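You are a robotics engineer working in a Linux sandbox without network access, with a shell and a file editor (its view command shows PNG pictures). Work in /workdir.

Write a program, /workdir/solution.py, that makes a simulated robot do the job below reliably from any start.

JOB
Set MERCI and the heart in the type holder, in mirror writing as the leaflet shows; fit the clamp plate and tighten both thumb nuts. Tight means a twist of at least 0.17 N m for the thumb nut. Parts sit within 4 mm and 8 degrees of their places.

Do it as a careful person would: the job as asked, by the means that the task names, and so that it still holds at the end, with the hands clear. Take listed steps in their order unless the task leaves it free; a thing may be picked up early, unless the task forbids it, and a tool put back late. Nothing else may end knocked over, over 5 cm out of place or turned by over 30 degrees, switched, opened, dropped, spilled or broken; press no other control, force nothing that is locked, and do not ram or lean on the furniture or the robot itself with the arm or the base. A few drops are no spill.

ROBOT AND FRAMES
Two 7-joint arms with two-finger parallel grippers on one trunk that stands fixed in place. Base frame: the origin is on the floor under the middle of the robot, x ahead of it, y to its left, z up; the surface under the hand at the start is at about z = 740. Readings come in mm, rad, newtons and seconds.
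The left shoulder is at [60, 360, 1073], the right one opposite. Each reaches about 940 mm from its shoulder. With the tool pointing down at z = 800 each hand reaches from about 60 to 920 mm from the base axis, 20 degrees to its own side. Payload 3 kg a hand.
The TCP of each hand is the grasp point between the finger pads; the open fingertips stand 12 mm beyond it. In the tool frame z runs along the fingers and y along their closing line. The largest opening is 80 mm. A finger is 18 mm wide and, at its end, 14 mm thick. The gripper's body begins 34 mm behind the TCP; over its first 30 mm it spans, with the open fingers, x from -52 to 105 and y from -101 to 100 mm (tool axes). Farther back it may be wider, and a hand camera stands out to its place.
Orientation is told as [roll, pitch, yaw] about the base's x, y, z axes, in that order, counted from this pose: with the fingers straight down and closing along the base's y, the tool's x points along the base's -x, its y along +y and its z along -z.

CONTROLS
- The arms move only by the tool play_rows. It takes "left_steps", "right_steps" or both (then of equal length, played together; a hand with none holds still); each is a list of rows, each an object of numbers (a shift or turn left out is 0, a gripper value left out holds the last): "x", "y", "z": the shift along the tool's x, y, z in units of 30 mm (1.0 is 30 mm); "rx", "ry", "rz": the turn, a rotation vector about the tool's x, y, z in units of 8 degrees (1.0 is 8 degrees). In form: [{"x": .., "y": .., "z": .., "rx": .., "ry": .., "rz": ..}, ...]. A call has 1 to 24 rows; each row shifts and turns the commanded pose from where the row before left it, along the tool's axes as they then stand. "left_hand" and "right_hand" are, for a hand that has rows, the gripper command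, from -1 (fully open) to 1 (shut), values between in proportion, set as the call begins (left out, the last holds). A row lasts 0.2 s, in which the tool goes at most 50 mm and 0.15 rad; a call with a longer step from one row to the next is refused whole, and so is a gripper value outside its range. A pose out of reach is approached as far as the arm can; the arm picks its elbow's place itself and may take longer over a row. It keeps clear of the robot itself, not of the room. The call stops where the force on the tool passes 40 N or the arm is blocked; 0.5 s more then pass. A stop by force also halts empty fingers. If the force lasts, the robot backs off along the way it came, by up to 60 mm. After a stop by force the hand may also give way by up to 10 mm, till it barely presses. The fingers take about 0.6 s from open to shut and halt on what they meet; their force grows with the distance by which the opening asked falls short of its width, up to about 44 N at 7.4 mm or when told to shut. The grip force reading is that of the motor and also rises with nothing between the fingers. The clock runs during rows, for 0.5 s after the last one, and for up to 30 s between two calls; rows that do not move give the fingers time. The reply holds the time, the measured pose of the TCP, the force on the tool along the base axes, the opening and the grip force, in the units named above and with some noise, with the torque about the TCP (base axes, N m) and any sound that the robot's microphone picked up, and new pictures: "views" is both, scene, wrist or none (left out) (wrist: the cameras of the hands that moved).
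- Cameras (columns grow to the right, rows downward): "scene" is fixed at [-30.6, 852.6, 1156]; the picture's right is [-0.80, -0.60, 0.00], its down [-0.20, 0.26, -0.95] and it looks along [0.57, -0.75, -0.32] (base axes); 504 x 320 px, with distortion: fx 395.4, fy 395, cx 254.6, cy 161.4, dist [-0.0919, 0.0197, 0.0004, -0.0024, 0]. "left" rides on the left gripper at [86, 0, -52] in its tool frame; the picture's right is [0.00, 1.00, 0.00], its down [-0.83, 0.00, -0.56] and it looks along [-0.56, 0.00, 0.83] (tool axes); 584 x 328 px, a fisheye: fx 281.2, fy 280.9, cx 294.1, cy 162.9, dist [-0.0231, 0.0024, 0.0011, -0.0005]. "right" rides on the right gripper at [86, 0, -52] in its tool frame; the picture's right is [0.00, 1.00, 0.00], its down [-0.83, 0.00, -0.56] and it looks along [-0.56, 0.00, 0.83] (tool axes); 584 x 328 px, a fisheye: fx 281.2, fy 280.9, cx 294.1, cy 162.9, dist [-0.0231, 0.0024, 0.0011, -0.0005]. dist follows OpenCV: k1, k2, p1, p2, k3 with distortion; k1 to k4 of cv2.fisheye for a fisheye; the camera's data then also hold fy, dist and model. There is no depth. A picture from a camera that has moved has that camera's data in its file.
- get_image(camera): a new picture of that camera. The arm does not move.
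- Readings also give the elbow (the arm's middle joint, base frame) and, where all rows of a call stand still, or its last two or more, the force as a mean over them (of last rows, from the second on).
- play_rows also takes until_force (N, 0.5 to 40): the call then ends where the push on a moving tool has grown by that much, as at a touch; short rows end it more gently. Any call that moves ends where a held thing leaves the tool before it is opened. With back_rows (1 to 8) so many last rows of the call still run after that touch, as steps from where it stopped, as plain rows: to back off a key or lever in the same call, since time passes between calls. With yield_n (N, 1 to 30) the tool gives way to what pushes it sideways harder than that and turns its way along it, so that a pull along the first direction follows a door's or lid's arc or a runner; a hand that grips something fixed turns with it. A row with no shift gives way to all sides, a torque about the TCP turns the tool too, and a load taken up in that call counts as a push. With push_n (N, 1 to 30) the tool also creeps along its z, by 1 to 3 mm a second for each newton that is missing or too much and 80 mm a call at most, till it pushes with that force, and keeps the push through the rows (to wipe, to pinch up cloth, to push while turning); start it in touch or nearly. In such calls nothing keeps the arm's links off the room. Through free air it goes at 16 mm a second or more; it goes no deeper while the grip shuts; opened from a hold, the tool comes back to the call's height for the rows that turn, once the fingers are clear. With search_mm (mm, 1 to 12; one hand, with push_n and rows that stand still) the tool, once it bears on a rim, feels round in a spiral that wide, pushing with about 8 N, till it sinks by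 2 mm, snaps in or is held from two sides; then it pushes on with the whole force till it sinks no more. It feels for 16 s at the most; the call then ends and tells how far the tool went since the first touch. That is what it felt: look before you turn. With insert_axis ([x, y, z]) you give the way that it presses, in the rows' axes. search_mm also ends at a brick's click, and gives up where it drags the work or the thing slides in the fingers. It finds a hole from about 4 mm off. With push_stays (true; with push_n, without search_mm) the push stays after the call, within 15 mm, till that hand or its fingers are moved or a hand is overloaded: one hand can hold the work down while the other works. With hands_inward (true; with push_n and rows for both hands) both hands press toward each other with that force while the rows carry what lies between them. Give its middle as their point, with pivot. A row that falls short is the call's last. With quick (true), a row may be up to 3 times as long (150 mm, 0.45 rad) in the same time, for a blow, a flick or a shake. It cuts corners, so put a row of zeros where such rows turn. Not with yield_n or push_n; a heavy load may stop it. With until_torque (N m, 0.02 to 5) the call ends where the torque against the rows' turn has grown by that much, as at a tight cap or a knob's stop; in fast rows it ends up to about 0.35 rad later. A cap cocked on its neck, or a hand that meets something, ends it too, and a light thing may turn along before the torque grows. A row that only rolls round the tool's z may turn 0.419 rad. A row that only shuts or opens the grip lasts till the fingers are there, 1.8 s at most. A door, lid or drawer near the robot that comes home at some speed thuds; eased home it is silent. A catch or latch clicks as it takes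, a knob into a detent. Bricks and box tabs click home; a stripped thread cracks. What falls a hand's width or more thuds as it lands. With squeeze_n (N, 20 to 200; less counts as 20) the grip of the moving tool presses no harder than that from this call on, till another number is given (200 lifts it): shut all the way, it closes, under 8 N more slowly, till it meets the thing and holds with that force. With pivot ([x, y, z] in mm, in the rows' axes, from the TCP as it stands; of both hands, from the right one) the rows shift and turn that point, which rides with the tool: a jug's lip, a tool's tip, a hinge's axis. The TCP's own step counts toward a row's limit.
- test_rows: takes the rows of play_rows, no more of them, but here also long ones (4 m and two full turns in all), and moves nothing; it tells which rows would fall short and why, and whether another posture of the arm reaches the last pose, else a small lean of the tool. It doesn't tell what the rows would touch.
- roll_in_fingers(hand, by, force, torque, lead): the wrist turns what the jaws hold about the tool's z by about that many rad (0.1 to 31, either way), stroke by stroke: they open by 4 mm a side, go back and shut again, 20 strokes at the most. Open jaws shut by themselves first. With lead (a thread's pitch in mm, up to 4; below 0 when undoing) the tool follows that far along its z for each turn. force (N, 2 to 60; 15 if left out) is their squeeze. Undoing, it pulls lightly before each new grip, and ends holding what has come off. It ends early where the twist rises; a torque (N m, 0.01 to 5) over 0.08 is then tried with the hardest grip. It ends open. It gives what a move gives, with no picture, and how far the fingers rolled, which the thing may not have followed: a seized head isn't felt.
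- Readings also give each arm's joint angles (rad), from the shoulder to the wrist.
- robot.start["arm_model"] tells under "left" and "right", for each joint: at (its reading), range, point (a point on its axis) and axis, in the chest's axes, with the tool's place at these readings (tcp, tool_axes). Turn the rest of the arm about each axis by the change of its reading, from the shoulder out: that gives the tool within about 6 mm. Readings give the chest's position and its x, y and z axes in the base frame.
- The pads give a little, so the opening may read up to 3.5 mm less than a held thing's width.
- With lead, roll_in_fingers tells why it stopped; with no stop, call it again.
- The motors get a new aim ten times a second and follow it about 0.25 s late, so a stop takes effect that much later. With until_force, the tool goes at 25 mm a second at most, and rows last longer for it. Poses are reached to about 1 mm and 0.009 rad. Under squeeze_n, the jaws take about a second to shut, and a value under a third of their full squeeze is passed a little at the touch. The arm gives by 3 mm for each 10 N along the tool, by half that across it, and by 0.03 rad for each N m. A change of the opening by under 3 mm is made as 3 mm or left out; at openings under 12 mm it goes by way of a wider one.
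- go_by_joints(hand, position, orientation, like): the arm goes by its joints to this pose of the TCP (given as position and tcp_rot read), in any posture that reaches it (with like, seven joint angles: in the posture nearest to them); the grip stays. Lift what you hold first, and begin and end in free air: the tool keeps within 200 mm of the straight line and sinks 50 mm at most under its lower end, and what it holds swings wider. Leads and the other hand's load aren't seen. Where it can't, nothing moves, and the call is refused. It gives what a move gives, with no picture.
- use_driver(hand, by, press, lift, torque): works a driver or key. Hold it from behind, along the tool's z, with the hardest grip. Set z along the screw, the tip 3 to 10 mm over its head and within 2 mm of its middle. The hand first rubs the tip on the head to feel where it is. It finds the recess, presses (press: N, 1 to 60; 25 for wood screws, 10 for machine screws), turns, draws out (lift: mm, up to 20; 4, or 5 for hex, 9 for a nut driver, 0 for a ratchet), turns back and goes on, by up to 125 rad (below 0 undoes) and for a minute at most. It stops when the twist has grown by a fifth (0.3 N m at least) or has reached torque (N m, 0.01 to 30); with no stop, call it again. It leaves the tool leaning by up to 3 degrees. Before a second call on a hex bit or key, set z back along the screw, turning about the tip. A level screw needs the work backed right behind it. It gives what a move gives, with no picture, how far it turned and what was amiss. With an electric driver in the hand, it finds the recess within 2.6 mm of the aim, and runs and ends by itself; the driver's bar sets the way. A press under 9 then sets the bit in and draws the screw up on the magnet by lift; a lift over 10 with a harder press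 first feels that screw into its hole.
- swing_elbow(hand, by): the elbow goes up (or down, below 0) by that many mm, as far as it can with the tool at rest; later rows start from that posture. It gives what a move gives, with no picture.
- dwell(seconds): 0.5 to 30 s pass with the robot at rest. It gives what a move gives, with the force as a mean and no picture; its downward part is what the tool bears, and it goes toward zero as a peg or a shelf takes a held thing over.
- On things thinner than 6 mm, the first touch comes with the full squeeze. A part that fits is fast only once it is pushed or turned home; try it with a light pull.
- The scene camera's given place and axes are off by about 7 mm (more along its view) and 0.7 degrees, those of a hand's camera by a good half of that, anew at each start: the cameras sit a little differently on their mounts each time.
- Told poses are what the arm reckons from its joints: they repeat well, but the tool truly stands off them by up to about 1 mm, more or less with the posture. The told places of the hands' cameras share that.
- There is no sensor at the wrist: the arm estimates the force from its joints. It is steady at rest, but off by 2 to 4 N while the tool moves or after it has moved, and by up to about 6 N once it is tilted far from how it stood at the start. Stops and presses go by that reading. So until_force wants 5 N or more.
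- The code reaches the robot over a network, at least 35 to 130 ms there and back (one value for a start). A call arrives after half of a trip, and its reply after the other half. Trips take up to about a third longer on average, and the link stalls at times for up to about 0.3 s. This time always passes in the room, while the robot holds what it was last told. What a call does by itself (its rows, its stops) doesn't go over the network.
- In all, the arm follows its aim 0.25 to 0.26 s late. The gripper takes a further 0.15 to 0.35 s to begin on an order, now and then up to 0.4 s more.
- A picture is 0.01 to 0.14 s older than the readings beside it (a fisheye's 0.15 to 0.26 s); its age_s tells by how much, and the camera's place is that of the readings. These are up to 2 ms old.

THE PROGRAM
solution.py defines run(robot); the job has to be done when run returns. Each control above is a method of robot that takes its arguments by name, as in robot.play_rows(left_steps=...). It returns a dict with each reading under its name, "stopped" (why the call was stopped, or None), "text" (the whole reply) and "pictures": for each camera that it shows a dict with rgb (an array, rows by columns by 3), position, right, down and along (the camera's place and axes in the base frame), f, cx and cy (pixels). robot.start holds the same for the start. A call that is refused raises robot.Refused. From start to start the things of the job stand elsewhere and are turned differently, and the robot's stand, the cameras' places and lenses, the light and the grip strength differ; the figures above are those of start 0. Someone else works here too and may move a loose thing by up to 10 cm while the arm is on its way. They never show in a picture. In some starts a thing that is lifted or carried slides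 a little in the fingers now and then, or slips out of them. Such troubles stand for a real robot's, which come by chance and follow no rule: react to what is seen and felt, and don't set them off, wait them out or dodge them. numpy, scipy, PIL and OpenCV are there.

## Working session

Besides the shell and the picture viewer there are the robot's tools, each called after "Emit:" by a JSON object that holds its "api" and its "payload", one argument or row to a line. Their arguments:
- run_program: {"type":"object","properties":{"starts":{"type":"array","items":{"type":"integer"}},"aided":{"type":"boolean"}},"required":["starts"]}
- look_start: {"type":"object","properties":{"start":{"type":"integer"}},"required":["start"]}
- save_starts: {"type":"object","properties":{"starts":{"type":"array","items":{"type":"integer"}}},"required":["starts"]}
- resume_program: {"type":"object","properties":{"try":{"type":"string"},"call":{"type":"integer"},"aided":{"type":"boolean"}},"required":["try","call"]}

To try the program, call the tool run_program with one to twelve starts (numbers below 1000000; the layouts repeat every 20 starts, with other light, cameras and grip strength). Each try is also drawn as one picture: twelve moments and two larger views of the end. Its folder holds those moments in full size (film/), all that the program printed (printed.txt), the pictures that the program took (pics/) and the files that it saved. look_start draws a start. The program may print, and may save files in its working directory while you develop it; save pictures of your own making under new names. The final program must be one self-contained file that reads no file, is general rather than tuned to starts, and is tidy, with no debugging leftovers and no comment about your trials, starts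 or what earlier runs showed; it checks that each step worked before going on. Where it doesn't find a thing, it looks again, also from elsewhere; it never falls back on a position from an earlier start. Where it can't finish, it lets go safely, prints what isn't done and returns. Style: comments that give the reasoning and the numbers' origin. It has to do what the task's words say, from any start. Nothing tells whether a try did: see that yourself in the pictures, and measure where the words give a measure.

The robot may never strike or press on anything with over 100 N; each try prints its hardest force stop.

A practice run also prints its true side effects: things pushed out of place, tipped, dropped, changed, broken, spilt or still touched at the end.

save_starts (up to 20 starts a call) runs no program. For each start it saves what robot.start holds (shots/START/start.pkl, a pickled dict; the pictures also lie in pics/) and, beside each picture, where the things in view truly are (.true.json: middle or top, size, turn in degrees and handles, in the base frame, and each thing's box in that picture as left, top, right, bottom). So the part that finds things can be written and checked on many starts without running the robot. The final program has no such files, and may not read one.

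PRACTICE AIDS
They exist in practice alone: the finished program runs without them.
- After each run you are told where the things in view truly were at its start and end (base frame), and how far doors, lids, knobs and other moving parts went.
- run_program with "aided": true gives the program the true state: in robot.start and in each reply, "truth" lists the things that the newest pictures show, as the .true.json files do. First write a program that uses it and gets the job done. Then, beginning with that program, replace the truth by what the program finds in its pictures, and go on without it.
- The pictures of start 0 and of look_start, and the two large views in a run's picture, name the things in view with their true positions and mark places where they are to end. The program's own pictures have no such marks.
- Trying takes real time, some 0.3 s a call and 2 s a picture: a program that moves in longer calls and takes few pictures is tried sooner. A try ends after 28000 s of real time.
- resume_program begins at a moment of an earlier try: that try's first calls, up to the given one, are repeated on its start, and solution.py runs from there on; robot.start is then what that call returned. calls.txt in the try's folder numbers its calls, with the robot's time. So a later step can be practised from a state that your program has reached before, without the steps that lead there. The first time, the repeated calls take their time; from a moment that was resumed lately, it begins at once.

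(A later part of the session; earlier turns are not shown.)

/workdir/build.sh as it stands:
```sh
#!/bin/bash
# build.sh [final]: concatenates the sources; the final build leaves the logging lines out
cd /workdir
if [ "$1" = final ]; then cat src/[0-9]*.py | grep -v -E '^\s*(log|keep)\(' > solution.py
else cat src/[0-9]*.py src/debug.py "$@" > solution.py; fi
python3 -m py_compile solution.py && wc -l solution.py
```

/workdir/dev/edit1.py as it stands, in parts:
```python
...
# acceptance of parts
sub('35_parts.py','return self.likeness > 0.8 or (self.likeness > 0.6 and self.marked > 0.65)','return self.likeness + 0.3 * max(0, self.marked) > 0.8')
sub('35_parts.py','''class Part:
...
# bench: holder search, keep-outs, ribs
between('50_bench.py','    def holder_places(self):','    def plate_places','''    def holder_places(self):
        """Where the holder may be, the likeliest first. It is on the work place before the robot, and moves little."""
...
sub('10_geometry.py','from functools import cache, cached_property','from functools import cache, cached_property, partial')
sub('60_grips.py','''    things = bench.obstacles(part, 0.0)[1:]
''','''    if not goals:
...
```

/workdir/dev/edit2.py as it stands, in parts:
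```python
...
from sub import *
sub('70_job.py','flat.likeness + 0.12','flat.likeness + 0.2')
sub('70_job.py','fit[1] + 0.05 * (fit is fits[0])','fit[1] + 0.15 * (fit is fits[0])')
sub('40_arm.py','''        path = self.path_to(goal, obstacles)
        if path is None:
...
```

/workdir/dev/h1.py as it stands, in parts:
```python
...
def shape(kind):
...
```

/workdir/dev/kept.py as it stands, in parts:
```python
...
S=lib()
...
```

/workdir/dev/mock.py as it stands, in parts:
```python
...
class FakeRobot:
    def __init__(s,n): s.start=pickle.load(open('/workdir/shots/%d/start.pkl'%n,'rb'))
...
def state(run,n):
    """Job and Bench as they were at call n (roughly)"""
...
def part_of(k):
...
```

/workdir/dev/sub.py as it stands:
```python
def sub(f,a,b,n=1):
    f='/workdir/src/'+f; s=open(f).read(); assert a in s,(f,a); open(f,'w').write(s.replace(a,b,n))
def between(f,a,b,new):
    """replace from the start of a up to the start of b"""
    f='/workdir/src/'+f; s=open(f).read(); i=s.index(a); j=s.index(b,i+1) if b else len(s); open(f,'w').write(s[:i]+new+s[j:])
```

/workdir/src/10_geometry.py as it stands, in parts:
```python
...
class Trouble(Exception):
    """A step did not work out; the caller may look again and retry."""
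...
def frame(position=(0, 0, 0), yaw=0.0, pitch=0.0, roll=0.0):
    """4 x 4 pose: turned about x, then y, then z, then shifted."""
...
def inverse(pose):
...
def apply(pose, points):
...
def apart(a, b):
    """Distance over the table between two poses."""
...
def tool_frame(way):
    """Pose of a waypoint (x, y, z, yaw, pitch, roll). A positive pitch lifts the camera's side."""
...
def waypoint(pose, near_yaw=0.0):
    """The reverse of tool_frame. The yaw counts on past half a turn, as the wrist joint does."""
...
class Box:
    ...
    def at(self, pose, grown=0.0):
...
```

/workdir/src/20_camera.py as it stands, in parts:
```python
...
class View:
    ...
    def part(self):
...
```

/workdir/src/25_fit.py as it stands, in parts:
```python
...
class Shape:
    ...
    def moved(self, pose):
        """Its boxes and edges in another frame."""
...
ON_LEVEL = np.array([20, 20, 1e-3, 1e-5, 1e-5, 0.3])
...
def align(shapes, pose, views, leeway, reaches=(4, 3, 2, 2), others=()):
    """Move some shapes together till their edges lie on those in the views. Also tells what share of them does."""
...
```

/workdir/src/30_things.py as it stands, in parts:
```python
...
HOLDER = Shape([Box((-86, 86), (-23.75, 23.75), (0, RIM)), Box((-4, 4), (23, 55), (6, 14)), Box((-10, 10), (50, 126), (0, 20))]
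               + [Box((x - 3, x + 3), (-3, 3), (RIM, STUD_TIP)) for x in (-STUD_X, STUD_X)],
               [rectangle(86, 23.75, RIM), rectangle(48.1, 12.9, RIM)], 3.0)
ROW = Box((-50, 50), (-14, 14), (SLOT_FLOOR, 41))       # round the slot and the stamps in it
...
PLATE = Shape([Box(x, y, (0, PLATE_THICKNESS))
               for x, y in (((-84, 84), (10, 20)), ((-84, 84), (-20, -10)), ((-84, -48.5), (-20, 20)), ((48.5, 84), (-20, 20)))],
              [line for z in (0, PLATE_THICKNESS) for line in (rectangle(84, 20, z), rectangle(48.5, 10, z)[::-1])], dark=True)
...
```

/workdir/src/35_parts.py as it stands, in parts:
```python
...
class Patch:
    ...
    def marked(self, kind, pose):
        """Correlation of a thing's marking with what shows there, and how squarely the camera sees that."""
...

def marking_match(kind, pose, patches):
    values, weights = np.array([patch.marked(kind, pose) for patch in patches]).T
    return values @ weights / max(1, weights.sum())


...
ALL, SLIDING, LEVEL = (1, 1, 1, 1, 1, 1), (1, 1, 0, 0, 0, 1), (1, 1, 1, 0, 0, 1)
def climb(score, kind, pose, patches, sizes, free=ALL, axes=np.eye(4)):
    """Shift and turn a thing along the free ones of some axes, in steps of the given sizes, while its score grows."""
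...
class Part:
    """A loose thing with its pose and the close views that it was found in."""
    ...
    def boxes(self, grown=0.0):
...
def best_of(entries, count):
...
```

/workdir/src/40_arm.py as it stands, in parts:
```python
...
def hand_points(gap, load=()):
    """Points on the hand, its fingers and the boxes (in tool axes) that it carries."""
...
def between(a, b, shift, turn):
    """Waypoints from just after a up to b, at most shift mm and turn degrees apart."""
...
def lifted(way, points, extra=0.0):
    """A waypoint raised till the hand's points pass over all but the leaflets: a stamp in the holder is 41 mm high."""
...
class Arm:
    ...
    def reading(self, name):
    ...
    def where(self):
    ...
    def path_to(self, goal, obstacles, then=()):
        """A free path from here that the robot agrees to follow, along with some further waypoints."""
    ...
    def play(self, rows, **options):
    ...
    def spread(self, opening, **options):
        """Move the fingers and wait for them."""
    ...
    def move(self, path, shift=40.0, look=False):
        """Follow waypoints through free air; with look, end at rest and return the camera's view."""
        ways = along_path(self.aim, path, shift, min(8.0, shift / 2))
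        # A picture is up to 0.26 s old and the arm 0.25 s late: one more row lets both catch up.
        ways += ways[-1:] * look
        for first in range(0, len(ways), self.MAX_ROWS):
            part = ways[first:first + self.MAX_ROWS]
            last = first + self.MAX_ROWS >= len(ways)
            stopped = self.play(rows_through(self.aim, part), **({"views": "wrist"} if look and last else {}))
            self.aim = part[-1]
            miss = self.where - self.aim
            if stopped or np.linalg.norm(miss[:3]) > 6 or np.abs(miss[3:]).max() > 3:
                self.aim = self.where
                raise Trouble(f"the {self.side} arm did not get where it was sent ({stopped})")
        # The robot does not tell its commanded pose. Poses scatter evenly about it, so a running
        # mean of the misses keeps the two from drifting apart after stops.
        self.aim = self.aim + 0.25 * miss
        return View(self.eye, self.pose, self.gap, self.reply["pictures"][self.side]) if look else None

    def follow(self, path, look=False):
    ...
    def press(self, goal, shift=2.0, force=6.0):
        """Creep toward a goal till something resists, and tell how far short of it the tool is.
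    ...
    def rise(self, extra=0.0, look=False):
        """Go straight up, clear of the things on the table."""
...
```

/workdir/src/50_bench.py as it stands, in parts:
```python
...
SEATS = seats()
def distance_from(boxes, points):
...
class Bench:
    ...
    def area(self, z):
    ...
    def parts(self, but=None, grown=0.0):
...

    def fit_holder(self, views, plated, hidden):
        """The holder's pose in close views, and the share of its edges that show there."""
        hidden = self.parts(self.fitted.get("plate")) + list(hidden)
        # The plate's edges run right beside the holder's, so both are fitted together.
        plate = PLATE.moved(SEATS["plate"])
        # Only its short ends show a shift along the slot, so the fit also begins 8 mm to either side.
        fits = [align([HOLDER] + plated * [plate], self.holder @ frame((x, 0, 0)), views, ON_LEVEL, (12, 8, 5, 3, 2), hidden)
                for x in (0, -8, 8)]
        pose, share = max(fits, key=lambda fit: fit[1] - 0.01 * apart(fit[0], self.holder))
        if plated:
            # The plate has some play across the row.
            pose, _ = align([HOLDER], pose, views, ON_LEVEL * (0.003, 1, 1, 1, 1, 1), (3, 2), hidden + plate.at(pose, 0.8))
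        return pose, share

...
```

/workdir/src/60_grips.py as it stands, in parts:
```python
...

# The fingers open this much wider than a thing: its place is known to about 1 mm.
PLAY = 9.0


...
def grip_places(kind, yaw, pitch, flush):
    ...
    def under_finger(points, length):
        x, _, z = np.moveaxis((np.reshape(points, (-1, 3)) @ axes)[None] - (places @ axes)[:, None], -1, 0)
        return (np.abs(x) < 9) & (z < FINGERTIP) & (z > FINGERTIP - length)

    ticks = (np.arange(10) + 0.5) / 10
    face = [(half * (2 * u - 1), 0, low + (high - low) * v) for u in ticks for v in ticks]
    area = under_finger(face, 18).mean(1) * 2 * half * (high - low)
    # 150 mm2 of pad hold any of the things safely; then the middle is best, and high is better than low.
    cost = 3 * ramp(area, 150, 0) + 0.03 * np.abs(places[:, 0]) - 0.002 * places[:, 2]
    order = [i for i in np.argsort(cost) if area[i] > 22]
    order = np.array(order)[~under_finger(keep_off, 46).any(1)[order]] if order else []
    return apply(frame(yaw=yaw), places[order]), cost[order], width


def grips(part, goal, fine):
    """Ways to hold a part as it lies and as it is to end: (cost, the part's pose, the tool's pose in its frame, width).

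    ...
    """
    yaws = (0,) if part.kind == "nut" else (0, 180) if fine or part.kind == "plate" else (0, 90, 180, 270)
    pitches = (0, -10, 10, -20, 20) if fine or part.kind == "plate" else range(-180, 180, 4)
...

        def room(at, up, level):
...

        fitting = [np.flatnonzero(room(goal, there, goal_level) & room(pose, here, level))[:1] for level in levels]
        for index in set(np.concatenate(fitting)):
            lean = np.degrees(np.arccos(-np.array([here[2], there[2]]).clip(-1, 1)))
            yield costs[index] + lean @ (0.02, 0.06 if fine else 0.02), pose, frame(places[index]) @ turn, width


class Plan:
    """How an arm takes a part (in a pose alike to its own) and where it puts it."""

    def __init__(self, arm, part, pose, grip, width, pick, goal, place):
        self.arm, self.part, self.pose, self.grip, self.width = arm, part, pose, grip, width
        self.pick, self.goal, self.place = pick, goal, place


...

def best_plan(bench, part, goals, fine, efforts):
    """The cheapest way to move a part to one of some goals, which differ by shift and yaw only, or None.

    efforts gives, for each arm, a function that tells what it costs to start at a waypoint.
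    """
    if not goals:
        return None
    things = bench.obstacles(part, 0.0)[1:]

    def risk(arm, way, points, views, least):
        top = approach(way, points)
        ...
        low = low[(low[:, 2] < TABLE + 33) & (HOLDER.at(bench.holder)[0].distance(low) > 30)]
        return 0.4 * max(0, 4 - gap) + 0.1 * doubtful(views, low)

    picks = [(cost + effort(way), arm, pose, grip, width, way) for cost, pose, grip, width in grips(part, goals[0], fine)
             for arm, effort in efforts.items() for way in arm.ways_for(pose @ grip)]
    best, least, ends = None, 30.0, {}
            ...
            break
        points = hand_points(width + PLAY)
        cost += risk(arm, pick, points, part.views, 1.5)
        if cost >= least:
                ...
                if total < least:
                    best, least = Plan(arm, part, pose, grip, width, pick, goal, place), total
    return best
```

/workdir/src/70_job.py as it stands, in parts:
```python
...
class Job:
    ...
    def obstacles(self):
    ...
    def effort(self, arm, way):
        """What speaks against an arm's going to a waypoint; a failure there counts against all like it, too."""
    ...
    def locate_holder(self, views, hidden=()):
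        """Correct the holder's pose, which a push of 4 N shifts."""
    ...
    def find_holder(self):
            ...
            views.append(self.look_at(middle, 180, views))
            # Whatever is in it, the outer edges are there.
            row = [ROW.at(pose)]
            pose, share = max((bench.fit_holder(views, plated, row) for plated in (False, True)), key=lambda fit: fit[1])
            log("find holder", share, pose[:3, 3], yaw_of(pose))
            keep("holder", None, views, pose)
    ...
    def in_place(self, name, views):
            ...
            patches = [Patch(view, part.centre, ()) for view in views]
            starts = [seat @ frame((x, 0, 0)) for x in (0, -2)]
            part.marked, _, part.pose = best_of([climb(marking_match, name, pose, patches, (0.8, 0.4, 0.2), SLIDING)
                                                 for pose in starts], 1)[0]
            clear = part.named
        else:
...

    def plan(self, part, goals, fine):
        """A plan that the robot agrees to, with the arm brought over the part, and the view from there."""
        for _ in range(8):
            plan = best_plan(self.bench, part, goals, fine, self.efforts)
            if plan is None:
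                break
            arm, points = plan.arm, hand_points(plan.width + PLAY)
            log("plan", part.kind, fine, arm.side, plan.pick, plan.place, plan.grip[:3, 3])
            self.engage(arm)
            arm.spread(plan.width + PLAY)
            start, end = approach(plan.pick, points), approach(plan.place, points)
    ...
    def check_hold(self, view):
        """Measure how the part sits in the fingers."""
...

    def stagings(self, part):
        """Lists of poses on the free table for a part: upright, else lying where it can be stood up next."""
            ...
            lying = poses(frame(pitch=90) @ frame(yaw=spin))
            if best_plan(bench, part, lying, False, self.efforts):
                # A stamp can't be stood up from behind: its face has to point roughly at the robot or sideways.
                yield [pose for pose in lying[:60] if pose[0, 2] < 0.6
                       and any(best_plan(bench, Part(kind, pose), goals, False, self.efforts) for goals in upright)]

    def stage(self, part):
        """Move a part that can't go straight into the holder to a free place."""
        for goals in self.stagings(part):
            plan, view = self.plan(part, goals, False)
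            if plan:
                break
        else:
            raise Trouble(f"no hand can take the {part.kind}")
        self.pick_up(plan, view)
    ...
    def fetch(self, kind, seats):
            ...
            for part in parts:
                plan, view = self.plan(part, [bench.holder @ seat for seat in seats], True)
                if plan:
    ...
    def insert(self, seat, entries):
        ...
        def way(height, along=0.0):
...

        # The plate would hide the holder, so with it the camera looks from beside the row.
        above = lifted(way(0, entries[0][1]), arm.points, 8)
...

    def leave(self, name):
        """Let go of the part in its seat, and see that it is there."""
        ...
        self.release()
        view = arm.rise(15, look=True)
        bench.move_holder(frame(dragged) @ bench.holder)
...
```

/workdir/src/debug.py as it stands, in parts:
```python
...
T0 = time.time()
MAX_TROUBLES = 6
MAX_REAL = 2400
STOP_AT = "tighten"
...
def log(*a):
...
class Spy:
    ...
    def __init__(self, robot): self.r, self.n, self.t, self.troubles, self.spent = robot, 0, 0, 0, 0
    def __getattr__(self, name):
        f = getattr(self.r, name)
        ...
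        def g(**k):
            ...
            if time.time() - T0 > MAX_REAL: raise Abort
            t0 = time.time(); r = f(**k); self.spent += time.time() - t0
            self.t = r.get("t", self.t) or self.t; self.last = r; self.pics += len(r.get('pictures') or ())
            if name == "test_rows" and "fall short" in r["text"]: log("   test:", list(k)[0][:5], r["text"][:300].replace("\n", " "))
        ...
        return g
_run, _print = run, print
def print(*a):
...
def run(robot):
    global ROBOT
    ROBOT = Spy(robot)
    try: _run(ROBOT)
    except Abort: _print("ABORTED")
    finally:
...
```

```bash
cd /workdir && cp -r src /tmp/src_024 && cat > dev/edit3.py <<'EOF'
from sub import *
# --- marking in place
sub('35_parts.py','''def marking_match(kind, pose, patches):
    values, weights = np.array([patch.marked(kind, pose) for patch in patches]).T
    return values @ weights / max(1, weights.sum())
''','''def marking_match(kind, pose, patches, enough=1.0):
    """The mean over the views; it is marked down unless they see the top squarely enough, taken together."""
    values, weights = np.array([patch.marked(kind, pose) for patch in patches]).T
    return values @ weights / max(enough, weights.sum())
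''')
sub('70_job.py','''            starts = [seat @ frame((x, 0, 0)) for x in (0, -2)]
            part.marked, _, part.pose = best_of([climb(marking_match, name, pose, patches, (0.8, 0.4, 0.2), SLIDING)
                                                 for pose in starts], 1)[0]
''','''            fits = [climb(partial(marking_match, enough=0.2), name, seat @ frame((x, 0, 0)), patches, (0.8, 0.4, 0.2), SLIDING)
                    for x in (0, -2)]
            part.marked, _, part.pose = best_of(fits, 1)[0]
''')
sub('70_job.py','view = arm.rise(15, look=True)','view = arm.rise(25, look=True)')
# --- holder fit
between('50_bench.py','    def fit_holder(','        if plated:\n            # The plate has some','''    def fit_holder(self, views, plated, hidden, shift=0):
        """The holder's pose in close views, and the share of its edges that show there."""
        hidden = self.parts(self.fitted.get("plate")) + list(hidden)
        # The plate's edges run right beside the holder's, so both are fitted together.
        plate = PLATE.moved(SEATS["plate"])
        pose, share = align([HOLDER] + plated * [plate], self.holder @ frame((shift, 0, 0)), views, ON_LEVEL, (12, 8, 5, 3, 2), hidden)
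''')
sub('70_job.py','''            # Whatever is in it, the outer edges are there.
            row = [ROW.at(pose)]
            pose, share = max((bench.fit_holder(views, plated, row) for plated in (False, True)), key=lambda fit: fit[1])
''','''            # Whatever is in it, the outer edges are there. Only the short ones show a shift along the slot.
            fits = [bench.fit_holder(views, plated, [ROW.at(pose)], shift) for plated in (False, True) for shift in (0, -8, 8)]
            pose, share = max(fits, key=lambda fit: fit[1])
''')
between('70_job.py','        # The plate would hide the holder, so with it','    def leave(','''        # The plate or a nut would hide an end of the holder, so with them the camera looks from beside the row.
        above = lifted(way(0, entries[0][1]), arm.points, 8)
        asides = [np.r_[bench.holder[:3, 1] * by, 0, 0, 0] for by in {"plate": (-50, 50), "nut": (-30, 30)}.get(plan.part.kind, ())]
        path = next(filter(None, (arm.path_to(above + aside, self.obstacles(), [above]) for aside in asides + [0])), None)
        if path is None:
            raise Trouble(f"the {arm.side} arm has no free way")
        view = arm.follow(path, look=True)
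        self.check_hold(view)
        self.locate_holder([view], plan.part.boxes(1.0))
        over = way(entries[0][0] + 4, entries[0][1])
        arm.move([np.r_[over[:2], arm.aim[2], over[3:]], over], 10.0)
        for (height, along), (deeper, _) in zip(entries, entries[1:] + [(-3.5, 0)]):
            arm.move([np.r_[way(0, along)[:2], arm.aim[2], way(0)[3:]]])
            for searched in (False, True):
                arm.press(np.r_[arm.aim[:2], way(deeper + 2)[2], arm.aim[3:]], 1.5)
                short = arm.where[2] - way(max(0, deeper + 2))[2]
                log("press", plan.part.kind, height, short, (inverse(bench.holder @ seat) @ arm.pose @ inverse(plan.grip))[:3, 3], arm.reading("ft_force"))
                if short < 2:
                    break
                if searched:
                    raise Trouble(f"the {plan.part.kind} did not go in")
                arm.play([{}] * 3, push_n=9, search_mm=3)
                log("search", arm.reply["stopped"], arm.reply["text"].split("\\n")[-3:])
                arm.aim = arm.where

''')
sub('40_arm.py','''                self.aim = self.where
                raise Trouble(f"the {self.side} arm did not''','''                log("miss", miss, self.aim, self.reading("joint angles") * 57.3, self.reply["text"][-400:].replace("\\n", " "))
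                self.aim = self.where
                raise Trouble(f"the {self.side} arm did not''')
EOF
cd dev && python3 edit3.py && cd .. && ./build.sh && grep -B6 -A3 'did not get where it was sent (None)' runs/024_start16/log.txt runs/024_start17/log.txt | cut -c1-260; grep -n -A1 -B3 '^ *279' runs/024_start16/calls.txt | cut -c1-400; sed -n 235,240p runs/024_start17/calls.txt | cut -c1-400
```

```text
1960 solution.py
runs/024_start16/log.txt- 273   470 press heart 29.00 -0.64 [-2.4 -0.3 8.9] [1.9 -0.1 -0.9]
runs/024_start16/log.txt- 275   473 press heart 7.50 0.06 [0.3 -0.2 0.1] [1.0 0.5 0.7]
runs/024_start16/log.txt- 277   476 holder 0.86 [-0.2 0.5 -0.0 -0.0 0.0 0.3]
runs/024_start16/log.txt- 277   476 in place heart 0.00 0.97 [-0.7 -0.3 -0.0 -0.0 0.0 -0.8]
runs/024_start16/log.txt- 277   476 STEP fit the clamp plate
runs/024_start16/log.txt- 277   476 plan plate True right [541.2 -245.9 767.0 67.5 -0.0 0.0] [505.1 -64.9 772.5 -12.8 -0.0 -0.0] [0.0 0.0 13.0]
runs/024_start16/log.txt: 279   481 PRINT Trying to fit the clamp plate: the left arm did not get where it was sent (None).
runs/024_start16/log.txt- 312   522 find holder 0.92 [504.4 -64.4 740.0] -13.32
runs/024_start16/log.txt- 312   522 in place M 0.00 0.95 [0.1 0.7 -0.0 0.0 -0.0 0.8]
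runs/024_start16/log.txt- 312   522 in place E 0.00 0.94 [-0.3 0.3 0.0 0.0 -0.0 0.8]
--
runs/024_start17/log.txt- 233   445 search None ['the right tool went since the first touch: [-5.2, 0.0, -0.8]', 'chest position: [0.0, -0.0, 1072.9]', 'chest axes: [[1.0, 0.0, -0.0001], [0.0, 1.0, 0.0], [0.0001, 0.0, 1.0]]']
runs/024_start17/log.txt- 234   446 press plate 15.50 -1.05 [-0.6 -5.3 -1.0] [3.5 0.4 5.9]
runs/024_start17/log.txt- 236   450 holder 0.80 [0.4 0.8 -0.0 0.0 -0.0 2.3]
runs/024_start17/log.txt- 236   450 in place plate 0.96 0.00 [0.2 -0.6 -0.0 -0.0 0.0 0.1]
runs/024_start17/log.txt- 236   450 STEP put thumb nut 1 on its stud
runs/024_start17/log.txt- 236   450 plan nut True left [242.4 60.0 754.5 -45.4 10.0 0.0] [404.3 -1.0 785.5 -80.8 10.0 0.0] [-2.0 0.0 14.5]
runs/024_start17/log.txt: 238   455 PRINT Trying to put thumb nut 1 on its stud: the right arm did not get where it was sent (None).
runs/024_start17/log.txt- 241   457 unwind right [340.1 -669.9 1119.9 -20.0 0.0 -0.0] [-5.9 -4.4 -2.2 23.8 -1.0 11.9 -4.0]
runs/024_start17/log.txt- 272   496 find holder 0.71 [394.5 64.9 740.0] -80.67
runs/024_start17/log.txt- 272   496 in place M 0.00 0.87 [-1.4 -1.0 -0.0 0.0 0.0 0.0]
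276-276 474.2 s play_rows
277-277 475.6 s play_rows
278-278 476.6 s test_rows
279:279 481.0 s play_rows
280-280 481.8 s play_rows
235 448.2 s play_rows
236 449.7 s play_rows
237 450.7 s test_rows
238 455.2 s play_rows
239 456.0 s play_rows
240 456.1 s test_rows
```

```bash
cd /workdir && cat > dev/edit4.py <<'EOF'
from sub import *
sub('60_grips.py','''# The fingers open this much wider than a thing: its place is known to about 1 mm.
PLAY = 9.0
''','''# The fingers open this much wider than a thing, since its place is known to about 1 mm; less where it is cramped.
PLAY, LEAST_PLAY = 9.0, 5.0
''')
sub('60_grips.py','''    order = [i for i in np.argsort(cost) if area[i] > 22]
    order = np.array(order)[~under_finger(keep_off, 46).any(1)[order]] if order else []
    return apply(frame(yaw=yaw), places[order]), cost[order], width
''','''    good = (area > 22) & ~under_finger(keep_off, 46).any(1)
    places, cost = places[good], cost[good]
    if kind == "plate" and not flush:
        # The pads can bear its weight far off its middle, too.
        shifts = np.repeat(np.arange(-60, 61, 30), len(cost))
        places, cost = np.tile(places, (5, 1)) + np.outer(shifts, (1, 0, 0)), np.tile(cost, 5) + np.abs(shifts) / 50
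    order = np.argsort(cost)
    return apply(frame(yaw=yaw), places[order]), cost[order], width
''')
between('60_grips.py','def grips(','    yaws = (0,)','''def scattered(places, usable, count, spacing):
    """The indices of the first few usable places that lie some way apart."""
    chosen = []
    while usable.any() and len(chosen) < count:
        chosen.append(np.argmax(usable))
        usable = usable & (np.linalg.norm(places - places[chosen[-1]], axis=1) > spacing)
    return chosen


def grips(part, goal, fine, cramped):
    """Ways to hold a part as it lies and as it is to end: (cost, the part's pose, the tool's pose in its frame, width).

    Fine grips are those for the holder: fingers in front of and behind the row, and nearly upright.
    For a cramped part more places on it are tried.
    """
''')
sub('60_grips.py','''        fitting = [np.flatnonzero(room(goal, there, goal_level) & room(pose, here, level))[:1] for level in levels]
        for index in set(np.concatenate(fitting)):
''','''        ending = room(goal, there, goal_level)
        count, spacing = 6 if cramped else 1, 0.3 * part.shape.hulls.max() if part.kind == "plate" else 4
        for index in {i for level in levels for i in scattered(places, ending & room(pose, here, level), count, spacing)}:
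''')
sub('60_grips.py','''count, spacing = 6 if cramped else 1, 0.3 * part.shape.hulls.max() if part.kind == "plate" else 4''','''count, spacing = 6 if cramped else 1, 25 if part.kind == "plate" else 4''')
sub('60_grips.py','''    def __init__(self, arm, part, pose, grip, width, pick, goal, place):
        self.arm, self.part, self.pose, self.grip, self.width = arm, part, pose, grip, width
''','''    def __init__(self, arm, part, pose, grip, width, opening, pick, goal, place):
        self.arm, self.part, self.pose, self.grip, self.width, self.opening = arm, part, pose, grip, width, opening
''')
sub('60_grips.py','def best_plan(bench, part, goals, fine, efforts):','def best_plan(bench, part, goals, efforts, fine=False, cramped=False):')
sub('60_grips.py','''    efforts gives, for each arm, a function that tells what it costs to start at a waypoint.
''','''    efforts gives, for each arm, a function that tells what it costs to start at a waypoint. Round a cramped
    part the fingers may brush its neighbours, which give way at a few N.
''')
sub('60_grips.py','''    things = bench.obstacles(part, 0.0)[1:]
''','''    things = bench.obstacles(part, 0.0)[1:]
    play, margin = (LEAST_PLAY, -1.0) if cramped else (PLAY, 1.5)
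''')
sub('60_grips.py','''    picks = [(cost + effort(way), arm, pose, grip, width, way) for cost, pose, grip, width in grips(part, goals[0], fine)
''','''    picks = [(cost + effort(way), arm, pose, grip, width, way) for cost, pose, grip, width in grips(part, goals[0], fine, cramped)
''')
sub('60_grips.py','''        points = hand_points(width + PLAY)
        cost += risk(arm, pick, points, part.views, 1.5)''','''        points = hand_points(width + play)
        cost += risk(arm, pick, points, part.views, margin)''')
sub('60_grips.py','Plan(arm, part, pose, grip, width, pick, goal, place), total','Plan(arm, part, pose, grip, width, width + play, pick, goal, place), total')
sub('60_grips.py','return 0.4 * max(0, 4 - gap) + 0.1','return 0.4 * max(0, 4 - gap) + 2 * max(0, min(1.5, 2 * margin + 4) - gap) * (least < 0) + 0.1')
sub('60_grips.py','return 0.4 * max(0, 4 - gap) + 2 * max(0, min(1.5, 2 * margin + 4) - gap) * (least < 0) + 0.1','return 0.4 * max(0, 4 - gap) + 2 * max(0, 0.4 - gap) + 0.1')

sub('70_job.py','''    def plan(self, part, goals, fine):''','''    def plan(self, part, goals, **manner):''')
sub('70_job.py','best_plan(self.bench, part, goals, fine, self.efforts)','best_plan(self.bench, part, goals, self.efforts, **manner)')
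sub('70_job.py','''hand_points(plan.width + PLAY)
            log("plan", part.kind, fine,''','''hand_points(plan.opening)
            log("plan", part.kind, manner,''')
sub('70_job.py','arm.spread(plan.width + PLAY)','arm.spread(plan.opening)',9)
sub('70_job.py','def stagings(self, part):','def stagings(self, part, cramped):')
sub('70_job.py','if best_plan(bench, part, lying, False, self.efforts):','if best_plan(bench, part, lying, self.efforts, cramped=cramped):')
sub('70_job.py','best_plan(bench, Part(kind, pose), goals, False, self.efforts)','best_plan(bench, Part(kind, pose), goals, self.efforts)')
sub('70_job.py','''        for goals in self.stagings(part):
            plan, view = self.plan(part, goals, False)
            if plan:
                break
        else:
            raise''','''        for cramped, goals in ((cramped, goals) for cramped in (False, True) for goals in self.stagings(part, cramped)):
            plan, view = self.plan(part, goals, cramped=cramped)
            if plan:
                break
        else:
            raise''')
sub('70_job.py','[bench.holder @ seat for seat in seats], True)','[bench.holder @ seat for seat in seats], fine=True)')
EOF
cd dev && python3 edit4.py && cd .. && ./build.sh && cat > dev/t38.py <<'EOF'
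from mock import *
def show(J,p):
    for cramped in (False,True):
        t=time.time()
        for i,goals in enumerate(J.stagings(p,cramped)):
            pl=S.best_plan(J.bench,p,goals,J.efforts,cramped=cramped)
            if pl:
                pts=S.apply(S.tool_frame(pl.pick),S.hand_points(pl.opening))
                print(cramped,i,pl.arm.side,pl.pick,pl.place,pl.grip[:3,3],pl.width,'gap %.1f'%S.distance_from(J.bench.obstacles(p,0.0)[1:],pts).min(),'%.0fs'%(time.time()-t)); return
        print(cramped,'none %.0fs'%(time.time()-t))
J,B,K=state('024_start13',255)
for n in 'MER': B.fitted[n]=S.Part(n,B.holder@S.SEATS[n])
p=part_of([k for k in K if k['tag']=='examine' and k['n']==250][0]); B.loose=[p]
show(J,p)
J,B,K=state('024_start9',352)
for n in S.WORD: B.fitted[n]=S.Part(n,B.holder@S.SEATS[n])
p=part_of([k for k in K if k['tag']=='plate'][-1]); B.loose=[p]
show(J,p)
EOF
cd dev && python3 t38.py
```

```text
1978 solution.py
False none 2s
True 0 right [401.   37.  779.5 -29.7 -18.6 -11.5] [ 352.5 -148.5  764.5  -30.    52.     0. ] [11.   0.  24.5] 18.0 gap 1.0 2s
False 0 left [494.8 -52.1 760.2  53.7   3.1  -1. ] [353.  -5. 754.  30.   0.   0.] [-30.   0.  14.] 40.0 gap 11.8 2s
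```

```bash
cd /workdir && python3 - <<'EOF'
s=open('src/debug.py').read()
s=s.replace('''MAX_TROUBLES = 6
MAX_REAL = 2400''','''MAX_TROUBLES = 14
MAX_REAL = 3000
DROP_RATE, MAX_DROPS, DROP_SEED = 0.45, 5, 1''')
s=s.replace('''            t0 = time.time(); r = f(**k); self.spent += time.time() - t0
''','''            t0 = time.time(); r = self.inject(f, name, k); self.spent += time.time() - t0
''')
s=s.replace('''    def __getattr__(self, name):''','''    drops, plan, count = 0, None, 0
    def inject(self, f, name, k):
        """practice only: let go of a carried part at a random row"""
        plan = JOB.carrying
        if not DROP_RATE or plan is None or name != "play_rows" or JOB.stale: return f(**k)
        if plan is not self.plan:
            self.plan = plan
            self.count = int(self.rng.integers(1, 26)) if self.rng.random() < DROP_RATE and self.drops < MAX_DROPS else 10 ** 6
        side = plan.arm.side; rows = k[side + "_steps"]
        if "until_force" in k or "push_n" in k: self.count = 10 ** 6
        if self.count > len(rows):
            self.count -= len(rows); return f(**k)
        f(**{side + "_steps": rows[:self.count]}); self.count = 10 ** 6; self.drops += 1
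        r = f(**{side + "_steps": [{}], side + "_hand": 1 - (plan.width + 5) / 40})
        log("INJECTED DROP", plan.part.kind, np.array(r[side + "_position"]), "holder frame", apply(inverse(JOB.bench.holder), r[side + "_position"]))
        r = f(**{side + "_steps": [{}], side + "_hand": 1}); self.n += 2
        return dict(r, stopped="injected drop")
    def __getattr__(self, name):''')
s=s.replace('''    ROBOT = Spy(robot)
''','''    ROBOT = Spy(robot)
    ROBOT.rng = np.random.default_rng([DROP_SEED, int(abs(robot.start["left_position"][0]) * 10), int(robot.start["pictures"]["left"]["f"] * 100)])
''')
s=s.replace('''_run, _print = run, print''','''_job_init = Job.__init__
def _jinit(self, robot):
    global JOB
    JOB = self; _job_init(self, robot)
Job.__init__ = _jinit
_run, _print = run, print''')
open('src/debug.py','w').write(s)
EOF
./build.sh; rm -rf runs/02[0-3]_* runs/01*; ls runs
```

```text
2002 solution.py
002_start1
003_start1
004_start1
005_start1
006_start0
006_start5
007_start4
008_start4
009_start4
024_start0
024_start1
024_start11
024_start13
024_start16
024_start17
024_start2
024_start6
024_start7
024_start9
```

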